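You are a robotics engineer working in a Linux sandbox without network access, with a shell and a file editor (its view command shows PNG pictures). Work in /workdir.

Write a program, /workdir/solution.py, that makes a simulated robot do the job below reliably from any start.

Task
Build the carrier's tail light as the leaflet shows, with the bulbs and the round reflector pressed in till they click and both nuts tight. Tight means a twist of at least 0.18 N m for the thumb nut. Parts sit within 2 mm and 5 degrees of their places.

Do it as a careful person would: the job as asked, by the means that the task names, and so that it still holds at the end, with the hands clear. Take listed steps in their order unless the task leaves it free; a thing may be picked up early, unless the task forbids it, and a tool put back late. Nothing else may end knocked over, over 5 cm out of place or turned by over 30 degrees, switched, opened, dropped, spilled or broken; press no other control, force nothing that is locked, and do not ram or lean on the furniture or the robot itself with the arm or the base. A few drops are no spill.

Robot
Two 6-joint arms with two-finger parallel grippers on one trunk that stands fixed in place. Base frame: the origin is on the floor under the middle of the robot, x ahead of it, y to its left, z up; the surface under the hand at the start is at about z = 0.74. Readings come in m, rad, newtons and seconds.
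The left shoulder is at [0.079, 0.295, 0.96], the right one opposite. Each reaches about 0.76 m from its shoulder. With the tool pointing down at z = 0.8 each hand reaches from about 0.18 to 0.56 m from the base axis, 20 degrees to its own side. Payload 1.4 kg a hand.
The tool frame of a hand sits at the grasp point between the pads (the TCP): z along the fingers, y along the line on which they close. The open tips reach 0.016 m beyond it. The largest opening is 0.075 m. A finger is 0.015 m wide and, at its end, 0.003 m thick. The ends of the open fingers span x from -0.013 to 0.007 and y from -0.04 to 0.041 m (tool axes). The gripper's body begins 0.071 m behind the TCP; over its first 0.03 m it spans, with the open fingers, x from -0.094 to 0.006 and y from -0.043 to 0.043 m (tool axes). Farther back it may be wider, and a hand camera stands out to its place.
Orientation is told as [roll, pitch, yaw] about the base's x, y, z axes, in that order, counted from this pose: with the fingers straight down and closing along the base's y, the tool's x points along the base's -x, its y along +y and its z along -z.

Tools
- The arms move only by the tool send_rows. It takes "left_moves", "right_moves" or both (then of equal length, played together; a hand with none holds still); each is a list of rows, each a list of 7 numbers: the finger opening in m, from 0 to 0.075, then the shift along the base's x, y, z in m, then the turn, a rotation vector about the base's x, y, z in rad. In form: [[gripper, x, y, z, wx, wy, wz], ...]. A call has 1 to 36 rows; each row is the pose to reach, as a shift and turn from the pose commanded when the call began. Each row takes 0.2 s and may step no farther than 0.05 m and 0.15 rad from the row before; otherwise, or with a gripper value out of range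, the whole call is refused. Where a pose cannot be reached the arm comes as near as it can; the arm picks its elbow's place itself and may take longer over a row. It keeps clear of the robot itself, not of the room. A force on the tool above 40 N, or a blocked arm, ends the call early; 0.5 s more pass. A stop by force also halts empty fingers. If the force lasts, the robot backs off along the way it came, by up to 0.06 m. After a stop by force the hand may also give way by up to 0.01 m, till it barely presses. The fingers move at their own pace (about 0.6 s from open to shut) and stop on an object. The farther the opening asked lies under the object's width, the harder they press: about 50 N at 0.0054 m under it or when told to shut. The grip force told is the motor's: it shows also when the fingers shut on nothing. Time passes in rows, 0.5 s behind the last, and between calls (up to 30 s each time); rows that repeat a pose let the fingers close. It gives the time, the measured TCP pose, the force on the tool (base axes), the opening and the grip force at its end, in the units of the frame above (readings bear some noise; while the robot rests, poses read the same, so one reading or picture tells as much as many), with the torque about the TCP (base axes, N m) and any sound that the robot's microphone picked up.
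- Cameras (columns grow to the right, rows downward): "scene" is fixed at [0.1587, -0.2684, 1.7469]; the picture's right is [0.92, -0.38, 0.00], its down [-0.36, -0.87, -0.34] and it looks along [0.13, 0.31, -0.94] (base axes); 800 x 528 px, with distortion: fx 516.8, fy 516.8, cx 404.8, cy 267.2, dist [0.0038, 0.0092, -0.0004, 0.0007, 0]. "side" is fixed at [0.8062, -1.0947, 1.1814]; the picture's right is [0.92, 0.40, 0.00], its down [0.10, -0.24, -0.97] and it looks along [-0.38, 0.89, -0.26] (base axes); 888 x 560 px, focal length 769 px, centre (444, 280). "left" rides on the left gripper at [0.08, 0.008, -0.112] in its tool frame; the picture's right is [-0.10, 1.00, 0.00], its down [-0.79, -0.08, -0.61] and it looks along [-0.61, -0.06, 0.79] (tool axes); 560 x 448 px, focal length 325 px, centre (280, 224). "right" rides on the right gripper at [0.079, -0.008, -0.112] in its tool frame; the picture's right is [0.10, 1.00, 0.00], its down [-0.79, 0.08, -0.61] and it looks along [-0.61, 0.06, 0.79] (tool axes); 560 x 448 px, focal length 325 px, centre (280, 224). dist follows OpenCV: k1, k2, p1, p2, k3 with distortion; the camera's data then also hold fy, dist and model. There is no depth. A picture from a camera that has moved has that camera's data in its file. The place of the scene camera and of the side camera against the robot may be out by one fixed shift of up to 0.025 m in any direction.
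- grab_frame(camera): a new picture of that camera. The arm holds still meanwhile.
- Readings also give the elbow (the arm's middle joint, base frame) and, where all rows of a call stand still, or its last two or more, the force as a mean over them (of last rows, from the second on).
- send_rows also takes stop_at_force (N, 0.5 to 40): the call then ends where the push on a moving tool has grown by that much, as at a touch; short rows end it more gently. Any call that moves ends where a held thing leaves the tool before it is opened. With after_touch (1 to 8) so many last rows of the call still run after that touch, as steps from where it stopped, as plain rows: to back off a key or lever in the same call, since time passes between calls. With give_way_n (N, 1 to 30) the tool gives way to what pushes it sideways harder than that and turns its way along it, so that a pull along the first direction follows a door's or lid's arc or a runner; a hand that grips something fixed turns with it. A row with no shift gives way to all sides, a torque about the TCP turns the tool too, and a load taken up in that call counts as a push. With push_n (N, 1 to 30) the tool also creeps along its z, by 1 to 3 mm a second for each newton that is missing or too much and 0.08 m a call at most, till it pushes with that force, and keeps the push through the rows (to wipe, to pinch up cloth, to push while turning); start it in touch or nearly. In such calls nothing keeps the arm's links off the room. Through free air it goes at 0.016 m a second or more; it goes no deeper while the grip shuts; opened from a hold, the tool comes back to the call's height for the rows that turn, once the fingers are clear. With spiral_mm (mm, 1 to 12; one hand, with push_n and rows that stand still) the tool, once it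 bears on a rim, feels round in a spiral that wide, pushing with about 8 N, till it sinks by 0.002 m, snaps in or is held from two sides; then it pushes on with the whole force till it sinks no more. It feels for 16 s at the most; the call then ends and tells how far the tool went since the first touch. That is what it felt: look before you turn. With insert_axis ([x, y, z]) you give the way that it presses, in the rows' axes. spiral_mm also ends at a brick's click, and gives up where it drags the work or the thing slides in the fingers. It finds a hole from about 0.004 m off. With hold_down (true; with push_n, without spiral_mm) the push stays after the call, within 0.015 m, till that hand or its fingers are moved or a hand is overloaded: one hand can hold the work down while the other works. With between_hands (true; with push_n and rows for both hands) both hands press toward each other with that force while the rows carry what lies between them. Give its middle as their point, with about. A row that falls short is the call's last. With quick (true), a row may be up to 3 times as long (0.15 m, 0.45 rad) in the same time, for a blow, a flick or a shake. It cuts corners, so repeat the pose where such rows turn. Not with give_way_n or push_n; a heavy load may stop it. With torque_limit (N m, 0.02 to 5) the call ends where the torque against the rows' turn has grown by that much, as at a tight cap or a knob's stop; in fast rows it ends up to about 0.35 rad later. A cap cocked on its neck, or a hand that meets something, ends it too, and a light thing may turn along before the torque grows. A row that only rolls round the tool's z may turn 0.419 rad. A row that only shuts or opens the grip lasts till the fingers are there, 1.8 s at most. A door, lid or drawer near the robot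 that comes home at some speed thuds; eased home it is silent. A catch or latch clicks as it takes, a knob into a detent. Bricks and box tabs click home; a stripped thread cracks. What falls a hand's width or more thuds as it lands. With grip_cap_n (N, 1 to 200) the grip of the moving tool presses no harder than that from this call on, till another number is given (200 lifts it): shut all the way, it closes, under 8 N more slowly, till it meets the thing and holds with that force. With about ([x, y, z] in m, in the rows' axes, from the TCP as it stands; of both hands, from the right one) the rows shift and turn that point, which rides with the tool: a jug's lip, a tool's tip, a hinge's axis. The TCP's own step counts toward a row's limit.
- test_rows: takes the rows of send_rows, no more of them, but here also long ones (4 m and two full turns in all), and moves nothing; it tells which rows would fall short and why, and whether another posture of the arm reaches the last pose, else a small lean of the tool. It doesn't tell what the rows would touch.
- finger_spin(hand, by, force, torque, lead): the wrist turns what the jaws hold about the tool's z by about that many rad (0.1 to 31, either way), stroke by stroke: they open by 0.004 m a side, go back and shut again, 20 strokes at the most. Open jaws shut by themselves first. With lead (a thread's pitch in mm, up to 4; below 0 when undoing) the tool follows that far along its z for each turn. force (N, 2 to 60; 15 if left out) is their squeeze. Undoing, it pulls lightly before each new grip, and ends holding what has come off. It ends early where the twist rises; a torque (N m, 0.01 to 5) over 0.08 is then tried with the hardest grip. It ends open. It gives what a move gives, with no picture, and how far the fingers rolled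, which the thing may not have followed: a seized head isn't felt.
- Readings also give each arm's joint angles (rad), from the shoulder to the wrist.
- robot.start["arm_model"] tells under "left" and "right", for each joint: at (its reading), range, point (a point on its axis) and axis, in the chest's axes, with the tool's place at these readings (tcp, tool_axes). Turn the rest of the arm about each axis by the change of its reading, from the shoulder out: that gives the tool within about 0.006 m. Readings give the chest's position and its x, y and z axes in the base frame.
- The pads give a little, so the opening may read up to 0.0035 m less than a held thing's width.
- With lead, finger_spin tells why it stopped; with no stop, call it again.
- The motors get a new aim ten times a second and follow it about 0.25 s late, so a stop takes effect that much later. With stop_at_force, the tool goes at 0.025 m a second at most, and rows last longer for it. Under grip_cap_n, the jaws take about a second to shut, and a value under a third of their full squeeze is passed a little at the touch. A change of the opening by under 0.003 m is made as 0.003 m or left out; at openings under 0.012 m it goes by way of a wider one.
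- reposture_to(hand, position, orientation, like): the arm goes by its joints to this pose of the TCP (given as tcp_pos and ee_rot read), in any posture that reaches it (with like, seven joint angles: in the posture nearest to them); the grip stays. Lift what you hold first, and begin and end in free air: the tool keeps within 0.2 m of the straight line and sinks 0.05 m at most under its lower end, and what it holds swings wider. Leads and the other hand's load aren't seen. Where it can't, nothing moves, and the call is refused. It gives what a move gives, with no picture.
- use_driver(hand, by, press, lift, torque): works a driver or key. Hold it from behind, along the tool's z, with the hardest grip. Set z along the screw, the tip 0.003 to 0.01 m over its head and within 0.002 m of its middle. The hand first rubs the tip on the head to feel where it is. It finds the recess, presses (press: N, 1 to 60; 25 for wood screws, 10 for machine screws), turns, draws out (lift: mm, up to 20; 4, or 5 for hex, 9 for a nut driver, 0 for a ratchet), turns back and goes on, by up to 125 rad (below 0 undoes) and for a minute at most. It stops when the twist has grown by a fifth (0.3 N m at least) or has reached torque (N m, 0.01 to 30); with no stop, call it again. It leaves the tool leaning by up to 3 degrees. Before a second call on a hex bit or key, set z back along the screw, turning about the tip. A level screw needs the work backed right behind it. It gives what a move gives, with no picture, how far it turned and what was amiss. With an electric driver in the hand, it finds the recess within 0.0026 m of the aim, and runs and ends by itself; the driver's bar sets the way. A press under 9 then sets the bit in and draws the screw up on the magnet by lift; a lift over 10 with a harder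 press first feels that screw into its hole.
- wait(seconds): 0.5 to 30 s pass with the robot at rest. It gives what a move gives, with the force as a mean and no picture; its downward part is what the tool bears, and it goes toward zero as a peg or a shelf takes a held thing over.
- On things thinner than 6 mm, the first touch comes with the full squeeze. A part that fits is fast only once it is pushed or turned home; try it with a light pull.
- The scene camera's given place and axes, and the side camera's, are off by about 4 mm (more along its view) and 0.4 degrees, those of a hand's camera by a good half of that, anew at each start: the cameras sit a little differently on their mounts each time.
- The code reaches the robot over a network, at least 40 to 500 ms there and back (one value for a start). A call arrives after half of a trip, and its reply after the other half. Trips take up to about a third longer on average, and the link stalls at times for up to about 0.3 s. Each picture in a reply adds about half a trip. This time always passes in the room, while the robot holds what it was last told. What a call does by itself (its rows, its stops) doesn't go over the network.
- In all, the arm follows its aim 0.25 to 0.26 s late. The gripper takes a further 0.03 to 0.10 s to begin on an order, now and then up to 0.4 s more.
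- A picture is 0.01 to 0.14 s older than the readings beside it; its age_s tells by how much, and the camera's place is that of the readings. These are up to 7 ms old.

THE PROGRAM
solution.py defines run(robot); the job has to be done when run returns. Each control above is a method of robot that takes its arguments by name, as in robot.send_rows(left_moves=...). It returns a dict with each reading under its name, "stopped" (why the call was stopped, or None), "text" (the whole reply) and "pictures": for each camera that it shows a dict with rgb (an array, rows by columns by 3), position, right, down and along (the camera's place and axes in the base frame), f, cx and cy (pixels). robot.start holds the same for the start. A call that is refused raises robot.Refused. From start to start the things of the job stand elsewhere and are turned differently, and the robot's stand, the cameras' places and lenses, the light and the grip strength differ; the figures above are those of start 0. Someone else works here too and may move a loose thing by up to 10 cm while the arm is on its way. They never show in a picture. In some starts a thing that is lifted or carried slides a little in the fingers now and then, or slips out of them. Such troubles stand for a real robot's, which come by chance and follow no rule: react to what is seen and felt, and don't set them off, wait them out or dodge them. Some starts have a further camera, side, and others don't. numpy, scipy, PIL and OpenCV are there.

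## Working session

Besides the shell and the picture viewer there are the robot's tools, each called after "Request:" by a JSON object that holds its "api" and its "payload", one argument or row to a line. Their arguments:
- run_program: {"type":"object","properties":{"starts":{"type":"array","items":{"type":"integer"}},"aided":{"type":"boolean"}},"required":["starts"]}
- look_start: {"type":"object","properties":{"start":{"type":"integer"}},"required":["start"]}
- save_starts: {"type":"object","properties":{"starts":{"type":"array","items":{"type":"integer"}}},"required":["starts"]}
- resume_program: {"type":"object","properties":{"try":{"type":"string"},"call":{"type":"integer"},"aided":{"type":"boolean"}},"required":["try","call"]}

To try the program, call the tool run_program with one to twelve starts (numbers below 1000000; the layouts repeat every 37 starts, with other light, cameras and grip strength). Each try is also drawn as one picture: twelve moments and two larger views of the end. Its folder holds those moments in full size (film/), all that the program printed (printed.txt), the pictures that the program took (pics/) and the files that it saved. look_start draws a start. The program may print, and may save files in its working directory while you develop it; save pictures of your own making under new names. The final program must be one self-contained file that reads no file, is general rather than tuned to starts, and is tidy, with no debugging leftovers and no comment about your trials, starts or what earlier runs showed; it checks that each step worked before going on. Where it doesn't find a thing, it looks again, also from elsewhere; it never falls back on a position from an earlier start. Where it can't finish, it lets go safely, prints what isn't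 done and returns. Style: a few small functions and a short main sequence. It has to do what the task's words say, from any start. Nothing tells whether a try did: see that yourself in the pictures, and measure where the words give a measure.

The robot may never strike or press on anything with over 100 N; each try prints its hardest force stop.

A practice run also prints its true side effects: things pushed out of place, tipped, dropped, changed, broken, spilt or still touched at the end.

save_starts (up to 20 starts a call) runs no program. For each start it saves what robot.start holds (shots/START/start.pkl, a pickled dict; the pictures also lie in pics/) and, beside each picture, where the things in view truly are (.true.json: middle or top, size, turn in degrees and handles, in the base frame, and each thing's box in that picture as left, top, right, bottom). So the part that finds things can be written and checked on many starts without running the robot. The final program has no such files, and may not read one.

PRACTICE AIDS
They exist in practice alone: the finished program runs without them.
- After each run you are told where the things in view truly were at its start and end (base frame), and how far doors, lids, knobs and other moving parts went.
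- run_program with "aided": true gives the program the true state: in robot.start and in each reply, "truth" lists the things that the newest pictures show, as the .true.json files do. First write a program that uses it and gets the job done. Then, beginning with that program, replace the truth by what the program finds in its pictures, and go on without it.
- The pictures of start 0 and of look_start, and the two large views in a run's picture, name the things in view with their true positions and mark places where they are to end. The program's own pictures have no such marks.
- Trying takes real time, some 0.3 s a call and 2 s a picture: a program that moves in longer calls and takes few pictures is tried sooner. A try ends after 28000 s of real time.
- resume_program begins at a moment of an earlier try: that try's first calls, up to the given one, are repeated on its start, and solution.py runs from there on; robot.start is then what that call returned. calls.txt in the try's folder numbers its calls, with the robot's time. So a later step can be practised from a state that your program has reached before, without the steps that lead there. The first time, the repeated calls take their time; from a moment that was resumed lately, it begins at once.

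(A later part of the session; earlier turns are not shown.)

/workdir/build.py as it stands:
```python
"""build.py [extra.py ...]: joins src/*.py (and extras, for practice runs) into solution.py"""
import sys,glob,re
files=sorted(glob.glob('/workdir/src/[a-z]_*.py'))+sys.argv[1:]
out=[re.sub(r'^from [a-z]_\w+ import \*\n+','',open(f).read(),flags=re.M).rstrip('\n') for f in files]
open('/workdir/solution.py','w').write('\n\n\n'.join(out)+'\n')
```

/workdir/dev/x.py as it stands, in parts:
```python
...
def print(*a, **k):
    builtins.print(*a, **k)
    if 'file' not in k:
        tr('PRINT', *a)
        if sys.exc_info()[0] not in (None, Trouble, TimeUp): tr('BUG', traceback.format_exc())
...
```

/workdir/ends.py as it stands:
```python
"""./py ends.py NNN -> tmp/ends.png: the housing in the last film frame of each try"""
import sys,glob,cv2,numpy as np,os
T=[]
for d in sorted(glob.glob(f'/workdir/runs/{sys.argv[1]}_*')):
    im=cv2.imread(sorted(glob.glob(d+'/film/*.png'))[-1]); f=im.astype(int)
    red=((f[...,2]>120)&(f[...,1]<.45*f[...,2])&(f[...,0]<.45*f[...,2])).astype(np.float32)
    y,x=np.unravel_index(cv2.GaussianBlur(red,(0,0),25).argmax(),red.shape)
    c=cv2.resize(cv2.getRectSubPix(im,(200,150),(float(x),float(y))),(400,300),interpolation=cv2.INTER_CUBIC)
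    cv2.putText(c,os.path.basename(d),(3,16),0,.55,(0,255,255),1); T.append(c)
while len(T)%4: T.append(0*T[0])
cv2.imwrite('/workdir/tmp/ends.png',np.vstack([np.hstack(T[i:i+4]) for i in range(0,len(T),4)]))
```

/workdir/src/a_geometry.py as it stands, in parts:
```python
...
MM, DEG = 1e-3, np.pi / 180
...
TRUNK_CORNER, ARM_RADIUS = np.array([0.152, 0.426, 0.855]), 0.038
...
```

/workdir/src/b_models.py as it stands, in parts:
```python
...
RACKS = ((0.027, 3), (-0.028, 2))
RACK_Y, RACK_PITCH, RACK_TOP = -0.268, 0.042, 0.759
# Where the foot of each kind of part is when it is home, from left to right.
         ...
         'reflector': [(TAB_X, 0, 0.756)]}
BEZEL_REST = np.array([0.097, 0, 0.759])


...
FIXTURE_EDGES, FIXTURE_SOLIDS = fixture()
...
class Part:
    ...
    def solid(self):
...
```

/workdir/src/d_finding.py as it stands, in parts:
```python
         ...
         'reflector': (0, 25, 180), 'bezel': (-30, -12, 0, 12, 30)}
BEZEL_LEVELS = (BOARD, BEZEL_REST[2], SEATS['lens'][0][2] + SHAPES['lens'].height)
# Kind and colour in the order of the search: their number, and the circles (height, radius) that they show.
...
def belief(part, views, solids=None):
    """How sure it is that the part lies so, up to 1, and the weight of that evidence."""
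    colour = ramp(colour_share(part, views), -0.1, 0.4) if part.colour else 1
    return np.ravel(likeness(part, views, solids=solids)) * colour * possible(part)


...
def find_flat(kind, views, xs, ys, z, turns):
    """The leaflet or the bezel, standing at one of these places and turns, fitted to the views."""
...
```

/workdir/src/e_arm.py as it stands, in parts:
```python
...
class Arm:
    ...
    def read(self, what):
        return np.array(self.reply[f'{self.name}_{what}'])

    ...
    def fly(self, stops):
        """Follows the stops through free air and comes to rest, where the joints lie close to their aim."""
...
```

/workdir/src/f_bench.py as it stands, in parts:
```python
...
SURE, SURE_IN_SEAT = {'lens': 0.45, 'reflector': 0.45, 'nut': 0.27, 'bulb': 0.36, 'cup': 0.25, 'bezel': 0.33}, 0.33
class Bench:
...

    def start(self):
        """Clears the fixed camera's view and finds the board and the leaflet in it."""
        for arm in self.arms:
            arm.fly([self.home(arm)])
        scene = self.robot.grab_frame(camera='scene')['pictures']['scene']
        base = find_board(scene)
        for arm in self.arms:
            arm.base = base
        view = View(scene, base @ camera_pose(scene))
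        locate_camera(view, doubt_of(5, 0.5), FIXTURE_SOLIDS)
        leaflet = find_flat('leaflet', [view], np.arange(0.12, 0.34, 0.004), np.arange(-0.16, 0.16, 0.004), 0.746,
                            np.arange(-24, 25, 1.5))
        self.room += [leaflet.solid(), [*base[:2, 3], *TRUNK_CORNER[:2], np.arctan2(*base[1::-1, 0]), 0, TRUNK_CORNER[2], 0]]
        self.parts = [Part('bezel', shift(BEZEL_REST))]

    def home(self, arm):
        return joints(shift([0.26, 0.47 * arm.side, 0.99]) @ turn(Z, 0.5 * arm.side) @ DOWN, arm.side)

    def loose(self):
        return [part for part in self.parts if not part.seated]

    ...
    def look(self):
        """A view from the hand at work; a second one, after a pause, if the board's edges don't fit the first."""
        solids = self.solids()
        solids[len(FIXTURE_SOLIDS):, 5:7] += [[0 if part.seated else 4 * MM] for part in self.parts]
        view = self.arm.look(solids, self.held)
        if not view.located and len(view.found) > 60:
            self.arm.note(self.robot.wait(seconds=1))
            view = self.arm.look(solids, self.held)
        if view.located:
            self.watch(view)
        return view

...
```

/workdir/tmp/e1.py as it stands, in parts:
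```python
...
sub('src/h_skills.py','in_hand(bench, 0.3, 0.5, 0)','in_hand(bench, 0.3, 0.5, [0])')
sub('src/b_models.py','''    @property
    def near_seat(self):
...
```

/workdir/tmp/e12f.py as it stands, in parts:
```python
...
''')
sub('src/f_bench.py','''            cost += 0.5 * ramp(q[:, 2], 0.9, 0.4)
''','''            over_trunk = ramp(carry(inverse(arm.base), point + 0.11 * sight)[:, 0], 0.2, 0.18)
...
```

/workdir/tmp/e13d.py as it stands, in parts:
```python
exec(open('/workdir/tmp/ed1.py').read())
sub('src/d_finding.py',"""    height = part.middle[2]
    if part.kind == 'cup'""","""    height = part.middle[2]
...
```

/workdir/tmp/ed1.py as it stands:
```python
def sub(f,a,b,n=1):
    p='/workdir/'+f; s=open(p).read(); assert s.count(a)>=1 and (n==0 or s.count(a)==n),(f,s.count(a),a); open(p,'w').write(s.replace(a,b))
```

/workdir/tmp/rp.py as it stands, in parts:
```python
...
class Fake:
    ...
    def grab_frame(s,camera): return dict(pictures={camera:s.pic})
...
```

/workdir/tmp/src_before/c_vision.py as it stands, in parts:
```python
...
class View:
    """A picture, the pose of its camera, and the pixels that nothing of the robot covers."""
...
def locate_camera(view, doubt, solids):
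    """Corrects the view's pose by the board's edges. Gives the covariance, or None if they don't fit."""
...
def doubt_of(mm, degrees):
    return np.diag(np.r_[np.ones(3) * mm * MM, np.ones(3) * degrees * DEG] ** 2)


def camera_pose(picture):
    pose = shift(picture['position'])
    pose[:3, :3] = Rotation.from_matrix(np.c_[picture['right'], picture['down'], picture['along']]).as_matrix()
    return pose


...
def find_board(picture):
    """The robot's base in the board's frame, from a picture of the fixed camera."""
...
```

```bash
cd /workdir; grep -c False tmp/o0.txt tmp/o1.txt; cat > tmp/e13f.py <<'E'
exec(open('/workdir/tmp/ed1.py').read())
sub('src/b_models.py',"BEZEL_REST = np.array([0.097, 0, 0.759])\n","")
sub('src/b_models.py',"RACK_Y, RACK_PITCH, RACK_TOP = -0.268, 0.042, 0.759","RACK_Y, RACK_PITCH, RACK_TOP, RAIL_TOP = -0.268, 0.042, 0.759, 0.759")
sub('src/b_models.py',"BEZEL_REST[2]","RAIL_TOP")
sub('src/d_finding.py',"BEZEL_REST[2]","RAIL_TOP")
s=open('/workdir/src/f_bench.py').read()
a,b=s.index("    def start(self):"),s.index("    def home(self")
s=s[:a]+'''    def start(self):
        """Clears the fixed camera's view and finds the large things in it: board, leaflet and bezel."""
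        for arm in self.arms:
            arm.fly([self.home(arm)])
        for _ in range(3):
            scene = self.robot.grab_frame(camera='scene')['pictures']['scene']
            base = find_board(scene)
            view = View(scene, base @ camera_pose(scene))
            if locate_camera(view, doubt_of(5, 0.5), FIXTURE_SOLIDS) is not None:
                break
        for arm in self.arms:
            arm.base = base
        ys = np.arange(-0.16, 0.16, 0.004)
        leaflet = find_flat('leaflet', [view], np.arange(0.12, 0.34, 0.004), ys, 0.746, np.arange(-24, 25, 1.5))
        self.room += [leaflet.solid(), [*base[:2, 3], *TRUNK_CORNER[:2], np.arctan2(*base[1::-1, 0]), 0, TRUNK_CORNER[2], 0]]
        bezel = find_flat('bezel', [view], np.arange(0.05, 0.24, 0.004), ys, RAIL_TOP, np.arange(-20, 21, 2))
        if belief(bezel, [view], FIXTURE_SOLIDS)[0] > SURE['bezel']:
            self.parts.append(bezel)

'''+s[b:]
open('/workdir/src/f_bench.py','w').write(s)
sub('src/f_bench.py',"+= [[0 if part.seated else 4 * MM] for part in self.parts]","+= np.c_[[0 if part.seated else 4 * MM for part in self.parts]]")
E
./py tmp/e13f.py; cat dev/short.py; ./py -c "
import numpy as np
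a=np.zeros((3,8)); a[3:,5:7]+=np.c_[[]]; a[1:,5:7]+=np.c_[[0,.004]]; print(a[:,5:7])"; ./py build.py dev/log.py dev/x.py dev/short.py
```

```text
tmp/o0.txt:0
tmp/o1.txt:0
LIMIT = 330
[[0.    0.   ]
 [0.    0.   ]
 [0.004 0.004]]
```

Request:
{"api": "run_program", "payload": {
  "starts": [204],
  "aided": true
}}

```text
start 204: the program ran to its end; ended at 367 s after 275 calls; force stops 0; side effects: none; picture: runs/046_start204/film.png
truly, at the start (base frame, m): reflector cup middle [0.691, 0.24, 0.751], turned 82.0 degrees; orange lens middle [0.43, 0.198, 0.773], turned -6.0 degrees; reflector cup middle [0.539, 0.261, 0.76], turned -87.0 degrees; red lens middle [0.298, 0.004, 0.773], turned -31.0 degrees; reflector cup middle [0.477, 0.293, 0.76], turned -177.0 degrees; red lens middle [0.31, -0.226, 0.773], turned 167.0 degrees; reflector cup middle [0.491, 0.204, 0.76], turned -90.0 degrees; white lens middle [0.313, 0.095, 0.773], turned -149.0 degrees; reflector cup middle [0.352, 0.321, 0.757], turned 173.0 degrees; red lens middle [0.344, 0.182, 0.773], turned -141.0 degrees; lens bezel middle [0.57, -0.03, 0.763], turned -90.0 degrees; push-fit bulb middle [0.634, -0.138, 0.75], turned 52.0 degrees; push-fit bulb middle [0.563, -0.251, 0.759], turned 84.0 degrees; push-fit bulb middle [0.5, -0.34, 0.767], turned -90.0 degrees; push-fit bulb middle [0.337, -0.308, 0.759], turned 101.0 degrees; push-fit bulb middle [0.361, -0.079, 0.759], turned 8.0 degrees
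truly, at the end (base frame, m): reflector cup middle [0.472, -0.142, 0.78], turned 4.0 degrees; orange lens middle [0.43, 0.198, 0.773], turned -6.0 degrees; reflector cup middle [0.473, -0.03, 0.78], turned -117.0 degrees; red lens middle [0.298, 0.004, 0.773], turned -31.0 degrees; reflector cup middle [0.472, 0.082, 0.78], turned 152.0 degrees; red lens middle [0.31, -0.226, 0.773], turned 167.0 degrees; reflector cup middle [0.472, 0.026, 0.78], turned -110.0 degrees; white lens middle [0.313, 0.095, 0.773], turned -149.0 degrees; reflector cup middle [0.352, 0.321, 0.757], turned 173.0 degrees; red lens middle [0.344, 0.182, 0.773], turned -141.0 degrees; lens bezel middle [0.57, -0.03, 0.763], turned -90.0 degrees; push-fit bulb middle [0.634, -0.138, 0.75], turned 52.0 degrees; push-fit bulb middle [0.563, -0.251, 0.759], turned 84.0 degrees; push-fit bulb middle [0.5, -0.34, 0.767], turned -90.0 degrees; push-fit bulb middle [0.337, -0.308, 0.759], turned 101.0 degrees; push-fit bulb middle [0.361, -0.079, 0.759], turned 8.0 degrees
time up
```

```bash
cd /workdir; cat > tmp/e13g.py <<'E'
s=open('/workdir/src/a_geometry.py').read()
if not s.startswith('"""'):
    open('/workdir/src/a_geometry.py','w').write('''"""Builds the tail light: cups, bulbs, lenses, bezel, thumb nuts and reflector, in this order.

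Edge models of the board and of the parts are fitted to the cameras' pictures. The board's edges
calibrate the arms as they go. Each part is looked at before it is taken, in the hand, and in its seat.
"""
'''+s)
E
./py tmp/e13g.py; ./py build.py; ./py tmp/unused.py; head -12 solution.py; wc -l solution.py; grep -n 'open(\|pickle\|truth\|import ' solution.py; awk 'length>130' solution.py | wc -l; ./snap.sh ctx13_b; md5sum solution.py
```

```text
def __init__
def __init__
arg sample self
def __init__
def __init__
arg home self
1832 lines; longest 127 ; over 125: 3
[(22, 'build'), (22, 'fixture'), (22, 'promise'), (23, 'take'), (26, 'look_at'), (26, 'travel'), (31, 'look'), (32, 'outline')]
"""Builds the tail light: cups, bulbs, lenses, bezel, thumb nuts and reflector, in this order.

Edge models of the board and of the parts are fitted to the cameras' pictures. The board's edges
calibrate the arms as they go. Each part is looked at before it is taken, in the hand, and in its seat.
"""
import itertools
from contextlib import suppress
from copy import copy
from dataclasses import dataclass, replace
from functools import cached_property, lru_cache

import cv2
1831 solution.py
6:import itertools
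7:from contextlib import suppress
8:from copy import copy
9:from dataclasses import dataclass, replace
10:from functools import cached_property, lru_cache
12:import cv2
13:import numpy as np
14:from scipy.spatial.transform import Rotation
0
3b025678e992a1dfc37485ef489727ac  solution.py
```

Request:
{"api": "run_program", "payload": {
  "starts": [222,223,224,227,229,230,232,240,241,258],
  "aided": false
}}

```text
start 222: the program ran to its end; ended at 2547 s after 1657 calls; force stops 0; side effects: none; picture: runs/047_start222/film.png
truly, at the start (base frame, m): reflector cup middle [0.463, 0.322, 0.76], turned -90.0 degrees; orange lens middle [0.221, 0.174, 0.773], turned 143.0 degrees; reflector cup middle [0.52, 0.296, 0.756], turned 88.0 degrees; red lens middle [0.223, 0.051, 0.773], turned 91.0 degrees; reflector cup middle [0.391, 0.322, 0.76], turned -90.0 degrees; red lens middle [0.254, -0.33, 0.769], turned -54.0 degrees; reflector cup middle [0.31, 0.257, 0.76], turned 57.0 degrees; white lens middle [0.206, -0.108, 0.773], turned 121.0 degrees; reflector cup middle [0.305, 0.37, 0.757], turned -161.0 degrees; red lens middle [0.211, 0.37, 0.769], turned 144.0 degrees; lens bezel middle [0.47, 0.02, 0.763], turned -90.0 degrees; push-fit bulb middle [0.4, -0.206, 0.767], turned -90.0 degrees; push-fit bulb middle [0.4, -0.248, 0.767], turned -90.0 degrees; push-fit bulb middle [0.541, -0.251, 0.749], turned 123.0 degrees; push-fit bulb middle [0.198, -0.198, 0.758], turned -6.0 degrees; push-fit bulb middle [0.372, -0.287, 0.758], turned 87.0 degrees
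truly, at the end (base frame, m): reflector cup middle [0.373, 0.021, 0.78], turned -142.0 degrees; orange lens middle [0.373, 0.132, 0.787], turned 129.0 degrees; reflector cup middle [0.374, -0.091, 0.78], turned 38.0 degrees; red lens middle [0.373, 0.076, 0.787], turned 62.0 degrees; reflector cup middle [0.373, 0.076, 0.78], turned -131.0 degrees; red lens middle [0.374, -0.092, 0.787], turned 57.0 degrees; reflector cup middle [0.374, 0.132, 0.78], turned 38.0 degrees; white lens middle [0.374, -0.036, 0.787], turned 97.0 degrees; reflector cup middle [0.374, -0.037, 0.78], turned 90.0 degrees; red lens middle [0.373, 0.02, 0.787], turned 35.0 degrees; lens bezel middle [0.373, 0.021, 0.77], turned -90.0 degrees; push-fit bulb middle [0.373, -0.036, 0.787], turned -69.0 degrees; push-fit bulb middle [0.374, -0.092, 0.787], turned -70.0 degrees; push-fit bulb middle [0.373, 0.132, 0.787], turned -96.0 degrees; push-fit bulb middle [0.373, 0.076, 0.787], turned -89.0 degrees; push-fit bulb middle [0.373, 0.02, 0.787], turned 151.0 degrees
nut tightened with 0.43 N m
nut tightened with 0.42 N m
the tail light is built

start 223: the program ran to its end; ended at 2187 s after 1675 calls; force stops 0; side effects: none; picture: runs/047_start223/film.png
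truly, at the start (base frame, m): reflector cup middle [0.46, 0.292, 0.76], turned -147.0 degrees; orange lens middle [0.242, 0.2, 0.773], turned -36.0 degrees; reflector cup middle [0.539, 0.31, 0.751], turned -136.0 degrees; red lens middle [0.229, 0.118, 0.773], turned -90.0 degrees; reflector cup middle [0.325, 0.371, 0.757], turned 17.0 degrees; red lens middle [0.215, -0.274, 0.773], turned 76.0 degrees; reflector cup middle [0.391, 0.254, 0.76], turned -90.0 degrees; white lens middle [0.233, -0.053, 0.773], turned 77.0 degrees; reflector cup middle [0.305, 0.277, 0.76], turned 38.0 degrees; red lens middle [0.228, 0.34, 0.773], turned 124.0 degrees; lens bezel middle [0.47, 0.02, 0.763], turned -90.0 degrees; push-fit bulb middle [0.4, -0.206, 0.767], turned -90.0 degrees; push-fit bulb middle [0.451, -0.283, 0.758], turned 91.0 degrees; push-fit bulb middle [0.527, -0.182, 0.749], turned -72.0 degrees; push-fit bulb middle [0.263, -0.217, 0.758], turned -13.0 degrees; push-fit bulb middle [0.274, -0.308, 0.758], turned 170.0 degrees
truly, at the end (base frame, m): reflector cup middle [0.373, 0.02, 0.78], turned 173.0 degrees; orange lens middle [0.374, 0.132, 0.787], turned -87.0 degrees; reflector cup middle [0.373, -0.036, 0.78], turned 174.0 degrees; red lens middle [0.373, 0.02, 0.787], turned -129.0 degrees; reflector cup middle [0.373, -0.092, 0.78], turned -102.0 degrees; red lens middle [0.373, -0.092, 0.787], turned 134.0 degrees; reflector cup middle [0.373, 0.132, 0.78], turned -109.0 degrees; white lens middle [0.373, -0.036, 0.787], turned 127.0 degrees; reflector cup middle [0.374, 0.076, 0.78], turned 7.0 degrees; red lens middle [0.374, 0.076, 0.787], turned 113.0 degrees; lens bezel middle [0.373, 0.019, 0.77], turned -90.0 degrees; push-fit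 bulb middle [0.373, -0.092, 0.787], turned -80.0 degrees; push-fit bulb middle [0.373, 0.076, 0.787], turned -65.0 degrees; push-fit bulb middle [0.373, 0.132, 0.787], turned 83.0 degrees; push-fit bulb middle [0.373, 0.02, 0.787], turned 39.0 degrees; push-fit bulb middle [0.373, -0.036, 0.787], turned -56.0 degrees
trying again: the bulb did not click
nut tightened with 0.36 N m
nut tightened with 0.34 N m
the tail light is built

start 224: the program ran to its end; ended at 2574 s after 1972 calls; force stops 0; side effects: none; picture: runs/047_start224/film.png
truly, at the start (base frame, m): reflector cup middle [0.606, 0.417, 0.76], turned 32.0 degrees; orange lens middle [0.329, 0.302, 0.773], turned -90.0 degrees; reflector cup middle [0.563, 0.354, 0.76], turned -90.0 degrees; red lens middle [0.314, 0.169, 0.773], turned 83.0 degrees; reflector cup middle [0.347, 0.239, 0.76], turned -97.0 degrees; red lens middle [0.329, -0.062, 0.773], turned -90.0 degrees; reflector cup middle [0.487, 0.395, 0.76], turned 61.0 degrees; white lens middle [0.338, 0.065, 0.773], turned 71.0 degrees; reflector cup middle [0.394, 0.417, 0.76], turned 172.0 degrees; red lens middle [0.315, 0.41, 0.773], turned -47.0 degrees; lens bezel middle [0.57, 0.12, 0.763], turned -90.0 degrees; push-fit bulb middle [0.623, -0.086, 0.749], turned 98.0 degrees; push-fit bulb middle [0.632, -0.134, 0.749], turned 114.0 degrees; push-fit bulb middle [0.668, -0.125, 0.749], turned 89.0 degrees; push-fit bulb middle [0.346, -0.002, 0.758], turned -41.0 degrees; push-fit bulb middle [0.299, 0.008, 0.758], turned -18.0 degrees
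truly, at the end (base frame, m): reflector cup middle [0.473, 0.008, 0.78], turned -14.0 degrees; orange lens middle [0.474, 0.232, 0.787], turned -37.0 degrees; reflector cup middle [0.473, 0.064, 0.78], turned -121.0 degrees; red lens middle [0.474, 0.176, 0.787], turned 101.0 degrees; reflector cup middle [0.474, 0.232, 0.78], turned -79.0 degrees; red lens middle [0.474, 0.12, 0.787], turned -56.0 degrees; reflector cup middle [0.473, 0.12, 0.78], turned 31.0 degrees; white lens middle [0.473, 0.064, 0.787], turned -170.0 degrees; reflector cup middle [0.474, 0.176, 0.78], turned 141.0 degrees; red lens middle [0.473, 0.008, 0.787], turned 142.0 degrees; lens bezel middle [0.474, 0.12, 0.77], turned -90.0 degrees; push-fit bulb middle [0.473, 0.064, 0.787], turned -65.0 degrees; push-fit bulb middle [0.473, 0.12, 0.787], turned -145.0 degrees; push-fit bulb middle [0.473, 0.008, 0.787], turned -91.0 degrees; push-fit bulb middle [0.473, 0.232, 0.787], turned -114.0 degrees; push-fit bulb middle [0.473, 0.176, 0.787], turned -179.0 degrees
trying again: the bulb did not click
trying again: the bulb did not click
nut tightened with 0.35 N m
nut tightened with 0.35 N m
the tail light is built

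start 227: the program ran to its end; ended at 2426 s after 1582 calls; force stops 0; side effects: none; picture: runs/047_start227/film.png
truly, at the start (base frame, m): reflector cup middle [0.487, 0.23, 0.76], turned -161.0 degrees; orange lens middle [0.229, 0.102, 0.773], turned -90.0 degrees; reflector cup middle [0.598, 0.176, 0.751], turned -113.0 degrees; red lens middle [0.238, -0.056, 0.773], turned 23.0 degrees; reflector cup middle [0.32, 0.165, 0.76], turned 80.0 degrees; red lens middle [0.192, -0.246, 0.773], turned 169.0 degrees; reflector cup middle [0.375, 0.242, 0.76], turned 157.0 degrees; white lens middle [0.206, -0.336, 0.773], turned 94.0 degrees; reflector cup middle [0.282, 0.228, 0.76], turned -161.0 degrees; red lens middle [0.197, 0.193, 0.773], turned -76.0 degrees; lens bezel middle [0.47, -0.08, 0.763], turned -90.0 degrees; push-fit bulb middle [0.531, -0.082, 0.749], turned 180.0 degrees; push-fit bulb middle [0.501, -0.305, 0.758], turned 76.0 degrees; push-fit bulb middle [0.491, -0.368, 0.758], turned -30.0 degrees; push-fit bulb middle [0.345, -0.327, 0.767], turned -90.0 degrees; push-fit bulb middle [0.356, -0.404, 0.759], turned 95.0 degrees
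truly, at the end (base frame, m): reflector cup middle [0.372, -0.136, 0.78], turned 150.0 degrees; orange lens middle [0.373, 0.032, 0.787], turned -123.0 degrees; reflector cup middle [0.373, -0.192, 0.78], turned -163.0 degrees; red lens middle [0.373, -0.192, 0.787], turned -9.0 degrees; reflector cup middle [0.373, -0.079, 0.78], turned -51.0 degrees; red lens middle [0.373, -0.08, 0.787], turned -76.0 degrees; reflector cup middle [0.374, 0.032, 0.78], turned 130.0 degrees; white lens middle [0.373, -0.136, 0.787], turned 131.0 degrees; reflector cup middle [0.373, -0.024, 0.78], turned 99.0 degrees; red lens middle [0.373, -0.024, 0.787], turned 180.0 degrees; lens bezel middle [0.373, -0.081, 0.77], turned 90.0 degrees; push-fit bulb middle [0.373, -0.024, 0.787], turned -104.0 degrees; push-fit bulb middle [0.373, -0.136, 0.787], turned 137.0 degrees; push-fit bulb middle [0.373, 0.032, 0.787], turned 5.0 degrees; push-fit bulb middle [0.373, -0.192, 0.787], turned -66.0 degrees; push-fit bulb middle [0.373, -0.08, 0.787], turned 168.0 degrees
trying again: the bulb sits wrong in the hand
nut tightened with 0.41 N m
nut tightened with 0.43 N m
the tail light is built

start 229: the program ran to its end; ended at 2402 s after 1671 calls; force stops 0; side effects: none; picture: runs/047_start229/film.png
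truly, at the start (base frame, m): reflector cup middle [0.463, 0.322, 0.76], turned -90.0 degrees; orange lens middle [0.206, 0.229, 0.773], turned 124.0 degrees; reflector cup middle [0.609, 0.295, 0.751], turned -126.0 degrees; red lens middle [0.21, 0.114, 0.773], turned 95.0 degrees; reflector cup middle [0.347, 0.265, 0.76], turned -49.0 degrees; red lens middle [0.217, -0.267, 0.773], turned -15.0 degrees; reflector cup middle [0.282, 0.286, 0.76], turned 178.0 degrees; white lens middle [0.24, -0.061, 0.773], turned -121.0 degrees; reflector cup middle [0.208, 0.024, 0.76], turned 103.0 degrees; red lens middle [0.197, 0.325, 0.773], turned -28.0 degrees; lens bezel middle [0.47, 0.02, 0.763], turned -90.0 degrees; push-fit bulb middle [0.4, -0.206, 0.767], turned -90.0 degrees; push-fit bulb middle [0.502, -0.201, 0.758], turned -98.0 degrees; push-fit bulb middle [0.435, -0.287, 0.758], turned 177.0 degrees; push-fit bulb middle [0.345, -0.227, 0.767], turned -90.0 degrees; push-fit bulb middle [0.286, -0.323, 0.749], turned -83.0 degrees
truly, at the end (base frame, m): reflector cup middle [0.372, 0.02, 0.78], turned -130.0 degrees; orange lens middle [0.373, 0.132, 0.787], turned 162.0 degrees; reflector cup middle [0.372, -0.036, 0.78], turned -176.0 degrees; red lens middle [0.373, 0.02, 0.787], turned 20.0 degrees; reflector cup middle [0.372, 0.077, 0.78], turned -69.0 degrees; red lens middle [0.373, -0.092, 0.787], turned 51.0 degrees; reflector cup middle [0.373, 0.132, 0.78], turned 148.0 degrees; white lens middle [0.373, -0.036, 0.787], turned -120.0 degrees; reflector cup middle [0.373, -0.092, 0.78], turned 102.0 degrees; red lens middle [0.373, 0.076, 0.787], turned -147.0 degrees; lens bezel middle [0.373, 0.02, 0.77], turned -90.0 degrees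; push-fit bulb middle [0.372, -0.036, 0.787], turned -69.0 degrees; push-fit bulb middle [0.372, 0.076, 0.787], turned -86.0 degrees; push-fit bulb middle [0.372, 0.02, 0.787], turned -146.0 degrees; push-fit bulb middle [0.372, -0.092, 0.787], turned -68.0 degrees; push-fit bulb middle [0.372, 0.132, 0.787], turned -98.0 degrees
trying again: the bezel sits wrong in the hand
nut tightened with 0.36 N m
nut tightened with 0.29 N m
the tail light is built

start 230: the program ran to its end; ended at 2450 s after 1649 calls; force stops 0; side effects: none; picture: runs/047_start230/film.png
truly, at the start (base frame, m): reflector cup middle [0.705, 0.283, 0.751], turned 90.0 degrees; orange lens middle [0.307, 0.218, 0.773], turned 54.0 degrees; reflector cup middle [0.555, 0.294, 0.76], turned 61.0 degrees; red lens middle [0.295, 0.121, 0.773], turned 167.0 degrees; reflector cup middle [0.445, 0.264, 0.76], turned -153.0 degrees; red lens middle [0.329, -0.162, 0.773], turned -90.0 degrees; reflector cup middle [0.348, -0.005, 0.76], turned 64.0 degrees; white lens middle [0.329, -0.078, 0.773], turned -90.0 degrees; reflector cup middle [0.413, 0.359, 0.757], turned 3.0 degrees; red lens middle [0.318, 0.345, 0.773], turned 101.0 degrees; lens bezel middle [0.57, 0.02, 0.763], turned -90.0 degrees; push-fit bulb middle [0.5, -0.206, 0.767], turned -90.0 degrees; push-fit bulb middle [0.605, -0.191, 0.758], turned -89.0 degrees; push-fit bulb middle [0.5, -0.29, 0.767], turned -90.0 degrees; push-fit bulb middle [0.432, -0.302, 0.758], turned -15.0 degrees; push-fit bulb middle [0.322, -0.303, 0.758], turned 13.0 degrees
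truly, at the end (base frame, m): reflector cup middle [0.473, -0.092, 0.78], turned 39.0 degrees; orange lens middle [0.473, 0.133, 0.787], turned -7.0 degrees; reflector cup middle [0.472, 0.021, 0.78], turned 34.0 degrees; red lens middle [0.473, 0.077, 0.787], turned 98.0 degrees; reflector cup middle [0.473, 0.076, 0.78], turned 116.0 degrees; red lens middle [0.473, -0.091, 0.787], turned -18.0 degrees; white lens middle [0.473, -0.036, 0.787], turned 146.0 degrees; reflector cup middle [0.473, -0.036, 0.78], turned -86.0 degrees; red lens middle [0.473, 0.021, 0.787], turned 171.0 degrees; lens bezel middle [0.473, 0.021, 0.77], turned -90.0 degrees; push-fit bulb middle [0.473, -0.036, 0.787], turned -46.0 degrees; push-fit bulb middle [0.473, 0.076, 0.787], turned 99.0 degrees; push-fit bulb middle [0.473, -0.092, 0.787], turned -39.0 degrees; push-fit bulb middle [0.473, 0.02, 0.787], turned 75.0 degrees; push-fit bulb middle [0.473, 0.132, 0.787], turned 172.0 degrees; thumb nut middle [0.473, 0.188, 0.784], turned 79.0 degrees
trying again: the bulb did not click
nut tightened with 0.35 N m
trying again: stopped in row 17 (left hand): the held thing left the tool; the commanded pose is now the measured one
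nut tightened with 0.49 N m
the tail light is built

start 232: the program ran to its end; ended at 2634 s after 1846 calls; force stops 0; side effects: none; picture: runs/047_start232/film.png
truly, at the start (base frame, m): reflector cup middle [0.452, 0.235, 0.76], turned 110.0 degrees; orange lens middle [0.229, 0.152, 0.773], turned -90.0 degrees; reflector cup middle [0.573, 0.267, 0.751], turned 6.0 degrees; red lens middle [0.229, 0.068, 0.773], turned -90.0 degrees; reflector cup middle [0.391, 0.272, 0.76], turned -90.0 degrees; red lens middle [0.229, -0.212, 0.773], turned -90.0 degrees; reflector cup middle [0.253, -0.018, 0.76], turned 97.0 degrees; white lens middle [0.209, -0.111, 0.773], turned 138.0 degrees; reflector cup middle [0.283, 0.31, 0.756], turned -5.0 degrees; red lens middle [0.205, 0.265, 0.773], turned -159.0 degrees; lens bezel middle [0.47, -0.03, 0.763], turned -90.0 degrees; push-fit bulb middle [0.525, -0.078, 0.752], turned -27.0 degrees; push-fit bulb middle [0.564, -0.35, 0.75], turned 174.0 degrees; push-fit bulb middle [0.532, -0.284, 0.749], turned -132.0 degrees; push-fit bulb middle [0.305, -0.266, 0.758], turned 75.0 degrees; push-fit bulb middle [0.246, -0.265, 0.758], turned 101.0 degrees
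truly, at the end (base frame, m): reflector cup middle [0.374, 0.082, 0.78], turned 91.0 degrees; orange lens middle [0.374, 0.082, 0.787], turned -141.0 degrees; reflector cup middle [0.373, -0.029, 0.78], turned -54.0 degrees; red lens middle [0.373, -0.141, 0.787], turned -86.0 degrees; reflector cup middle [0.373, 0.027, 0.78], turned -129.0 degrees; red lens middle [0.374, -0.03, 0.787], turned -11.0 degrees; reflector cup middle [0.373, -0.085, 0.78], turned 78.0 degrees; white lens middle [0.374, -0.086, 0.787], turned -139.0 degrees; reflector cup middle [0.373, -0.141, 0.78], turned -128.0 degrees; red lens middle [0.374, 0.026, 0.787], turned -128.0 degrees; lens bezel middle [0.374, -0.03, 0.77], turned -90.0 degrees; push-fit bulb middle [0.374, 0.083, 0.787], turned 115.0 degrees; push-fit bulb middle [0.373, -0.029, 0.787], turned 87.0 degrees; push-fit bulb middle [0.373, -0.085, 0.787], turned 134.0 degrees; push-fit bulb middle [0.373, 0.027, 0.787], turned -56.0 degrees; push-fit bulb middle [0.373, -0.141, 0.787], turned -104.0 degrees
trying again: stopped in row 8 (right hand): the held thing left the tool; the commanded pose is now the measured one
trying again: stopped in row 13 (right hand): the held thing left the tool; the commanded pose is now the measured one
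nut tightened with 0.42 N m
nut tightened with 0.41 N m
the tail light is built

start 240: the program ran to its end; ended at 2444 s after 1548 calls; force stops 0; side effects: none; picture: runs/047_start240/film.png
truly, at the start (base frame, m): reflector cup middle [0.411, 0.289, 0.76], turned 122.0 degrees; orange lens middle [0.229, 0.152, 0.773], turned -90.0 degrees; reflector cup middle [0.524, 0.239, 0.755], turned 51.0 degrees; red lens middle [0.206, -0.032, 0.773], turned 30.0 degrees; reflector cup middle [0.243, 0.312, 0.756], turned 166.0 degrees; red lens middle [0.229, -0.212, 0.773], turned -90.0 degrees; reflector cup middle [0.371, 0.226, 0.76], turned -102.0 degrees; white lens middle [0.229, -0.128, 0.773], turned -90.0 degrees; reflector cup middle [0.315, 0.311, 0.756], turned -10.0 degrees; red lens middle [0.288, 0.224, 0.773], turned 178.0 degrees; lens bezel middle [0.47, -0.03, 0.763], turned -90.0 degrees; push-fit bulb middle [0.549, -0.337, 0.749], turned 34.0 degrees; push-fit bulb middle [0.549, -0.299, 0.75], turned 170.0 degrees; push-fit bulb middle [0.4, -0.34, 0.767], turned -90.0 degrees; push-fit bulb middle [0.195, -0.275, 0.758], turned 12.0 degrees; push-fit bulb middle [0.345, -0.319, 0.767], turned -90.0 degrees
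truly, at the end (base frame, m): reflector cup middle [0.373, 0.083, 0.78], turned 82.0 degrees; orange lens middle [0.374, 0.083, 0.787], turned -133.0 degrees; reflector cup middle [0.373, -0.029, 0.78], turned 9.0 degrees; red lens middle [0.373, -0.029, 0.787], turned 110.0 degrees; reflector cup middle [0.373, -0.141, 0.78], turned 41.0 degrees; red lens middle [0.373, -0.141, 0.787], turned -36.0 degrees; reflector cup middle [0.373, 0.027, 0.78], turned -132.0 degrees; white lens middle [0.373, -0.086, 0.787], turned -101.0 degrees; reflector cup middle [0.373, -0.085, 0.78], turned -30.0 degrees; red lens middle [0.374, 0.027, 0.787], turned 155.0 degrees; lens bezel middle [0.374, -0.029, 0.77], turned -90.0 degrees; push-fit bulb middle [0.373, -0.029, 0.787], turned -162.0 degrees; push-fit bulb middle [0.373, 0.083, 0.787], turned 153.0 degrees; push-fit bulb middle [0.373, -0.141, 0.787], turned -58.0 degrees; push-fit bulb middle [0.373, 0.027, 0.787], turned 97.0 degrees; push-fit bulb middle [0.373, -0.085, 0.787], turned -60.0 degrees
trying again: the bulb did not click
trying again: stopped in row 13 (right hand): the held thing left the tool; the commanded pose is now the measured one
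nut tightened with 0.37 N m
nut tightened with 0.40 N m
the tail light is built

start 241: the program ran to its end; ended at 2401 s after 1692 calls; force stops 0; side effects: none; picture: runs/047_start241/film.png
truly, at the start (base frame, m): reflector cup middle [0.691, 0.24, 0.751], turned 82.0 degrees; orange lens middle [0.43, 0.198, 0.773], turned -6.0 degrees; reflector cup middle [0.539, 0.261, 0.76], turned -87.0 degrees; red lens middle [0.298, 0.004, 0.773], turned -31.0 degrees; reflector cup middle [0.477, 0.293, 0.76], turned -177.0 degrees; red lens middle [0.31, -0.226, 0.773], turned 167.0 degrees; reflector cup middle [0.491, 0.204, 0.76], turned -90.0 degrees; white lens middle [0.313, 0.095, 0.773], turned -149.0 degrees; reflector cup middle [0.352, 0.321, 0.757], turned 173.0 degrees; red lens middle [0.344, 0.182, 0.773], turned -141.0 degrees; lens bezel middle [0.57, -0.03, 0.763], turned -90.0 degrees; push-fit bulb middle [0.634, -0.138, 0.75], turned 52.0 degrees; push-fit bulb middle [0.563, -0.251, 0.759], turned 84.0 degrees; push-fit bulb middle [0.5, -0.34, 0.767], turned -90.0 degrees; push-fit bulb middle [0.337, -0.308, 0.759], turned 101.0 degrees; push-fit bulb middle [0.361, -0.079, 0.759], turned 8.0 degrees
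truly, at the end (base frame, m): reflector cup middle [0.474, -0.142, 0.78], turned 1.0 degrees; orange lens middle [0.474, 0.082, 0.787], turned -56.0 degrees; reflector cup middle [0.474, -0.03, 0.78], turned -117.0 degrees; red lens middle [0.473, -0.03, 0.787], turned -162.0 degrees; reflector cup middle [0.474, 0.027, 0.78], turned 132.0 degrees; red lens middle [0.473, -0.142, 0.787], turned 118.0 degrees; reflector cup middle [0.473, 0.082, 0.78], turned -110.0 degrees; white lens middle [0.473, -0.086, 0.787], turned 178.0 degrees; reflector cup middle [0.473, -0.086, 0.78], turned 14.0 degrees; red lens middle [0.473, 0.026, 0.787], turned -179.0 degrees; lens bezel middle [0.473, -0.03, 0.77], turned -90.0 degrees; push-fit bulb middle [0.474, 0.082, 0.787], turned 110.0 degrees; push-fit bulb middle [0.473, -0.03, 0.787], turned 13.0 degrees; push-fit bulb middle [0.473, -0.142, 0.787], turned -73.0 degrees; push-fit bulb middle [0.474, 0.026, 0.787], turned 115.0 degrees; push-fit bulb middle [0.473, -0.086, 0.787], turned 126.0 degrees
trying again: stopped in row 3 (right hand): the held thing left the tool; the commanded pose is now the measured one
trying again: the bulb sits wrong in the hand
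nut tightened with 0.39 N m
trying again: stopped in row 20 (right hand): the held thing left the tool; the commanded pose is now the measured one
nut tightened with 0.44 N m
the tail light is built

start 258: the program ran to its end; ended at 3104 s after 1863 calls; force stops 0; side effects: none; picture: runs/047_start258/film.png
truly, at the start (base frame, m): reflector cup middle [0.572, 0.301, 0.756], turned 72.0 degrees; orange lens middle [0.279, 0.202, 0.773], turned -90.0 degrees; reflector cup middle [0.506, 0.293, 0.76], turned 68.0 degrees; red lens middle [0.24, 0.109, 0.773], turned 90.0 degrees; reflector cup middle [0.441, 0.322, 0.76], turned -90.0 degrees; red lens middle [0.258, -0.168, 0.773], turned 165.0 degrees; reflector cup middle [0.353, 0.248, 0.76], turned -159.0 degrees; white lens middle [0.279, -0.078, 0.773], turned -90.0 degrees; reflector cup middle [0.312, 0.336, 0.76], turned -5.0 degrees; red lens middle [0.253, 0.021, 0.773], turned -126.0 degrees; lens bezel middle [0.52, 0.02, 0.763], turned -90.0 degrees; push-fit bulb middle [0.58, -0.19, 0.749], turned -74.0 degrees; push-fit bulb middle [0.479, -0.21, 0.759], turned -10.0 degrees; push-fit bulb middle [0.503, -0.251, 0.758], turned 108.0 degrees; push-fit bulb middle [0.251, -0.249, 0.758], turned 74.0 degrees; push-fit bulb middle [0.365, -0.25, 0.758], turned -37.0 degrees
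truly, at the end (base frame, m): reflector cup middle [0.423, -0.091, 0.78], turned 20.0 degrees; orange lens middle [0.424, 0.132, 0.787], turned -92.0 degrees; reflector cup middle [0.422, -0.036, 0.78], turned 48.0 degrees; red lens middle [0.423, 0.076, 0.787], turned 56.0 degrees; reflector cup middle [0.424, 0.02, 0.78], turned -30.0 degrees; red lens middle [0.423, -0.091, 0.787], turned -139.0 degrees; reflector cup middle [0.423, 0.077, 0.78], turned -179.0 degrees; white lens middle [0.423, -0.035, 0.787], turned -7.0 degrees; reflector cup middle [0.423, 0.133, 0.78], turned -36.0 degrees; red lens middle [0.423, 0.021, 0.787], turned 2.0 degrees; lens bezel middle [0.423, 0.02, 0.77], turned -90.0 degrees; push-fit bulb middle [0.423, -0.035, 0.787], turned -109.0 degrees; push-fit bulb middle [0.423, 0.021, 0.787], turned -12.0 degrees; push-fit bulb middle [0.423, -0.091, 0.787], turned -76.0 degrees; push-fit bulb middle [0.423, 0.077, 0.787], turned -61.0 degrees; push-fit bulb middle [0.423, 0.133, 0.787], turned -95.0 degrees
trying again: the bulb sits wrong in the hand
trying again: the bulb is not where it was
trying again: the bulb did not click
nut tightened with 0.45 N m
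nut tightened with 0.40 N m
the tail light is built
```

```bash
cd /workdir; md5sum solution.py; ./py ends.py 047; head -3 runs/047_start232/calls.txt | cut -c1-250; grep -c . runs/047_start232/calls.txt; for d in runs/047_*; do echo $(basename $d) snaps $(grep -c snap $d/calls.txt) thuds $(grep -c thud $d/calls.txt) cracks $(grep -c crack $d/calls.txt) left $(grep -c 'left the tool' $d/calls.txt); done
```

```text
3b025678e992a1dfc37485ef489727ac  solution.py
1 2.5 s send_rows
2 4.2 s send_rows
3 4.3 s grab_frame
1846
047_start222 snaps 0 thuds 0 cracks 0 left 0
047_start223 snaps 0 thuds 0 cracks 0 left 0
047_start224 snaps 0 thuds 0 cracks 0 left 0
047_start227 snaps 0 thuds 0 cracks 0 left 0
047_start229 snaps 0 thuds 0 cracks 0 left 0
047_start230 snaps 0 thuds 0 cracks 0 left 0
047_start232 snaps 0 thuds 0 cracks 0 left 0
047_start240 snaps 0 thuds 0 cracks 0 left 0
047_start241 snaps 0 thuds 0 cracks 0 left 0
047_start258 snaps 0 thuds 0 cracks 0 left 0
```

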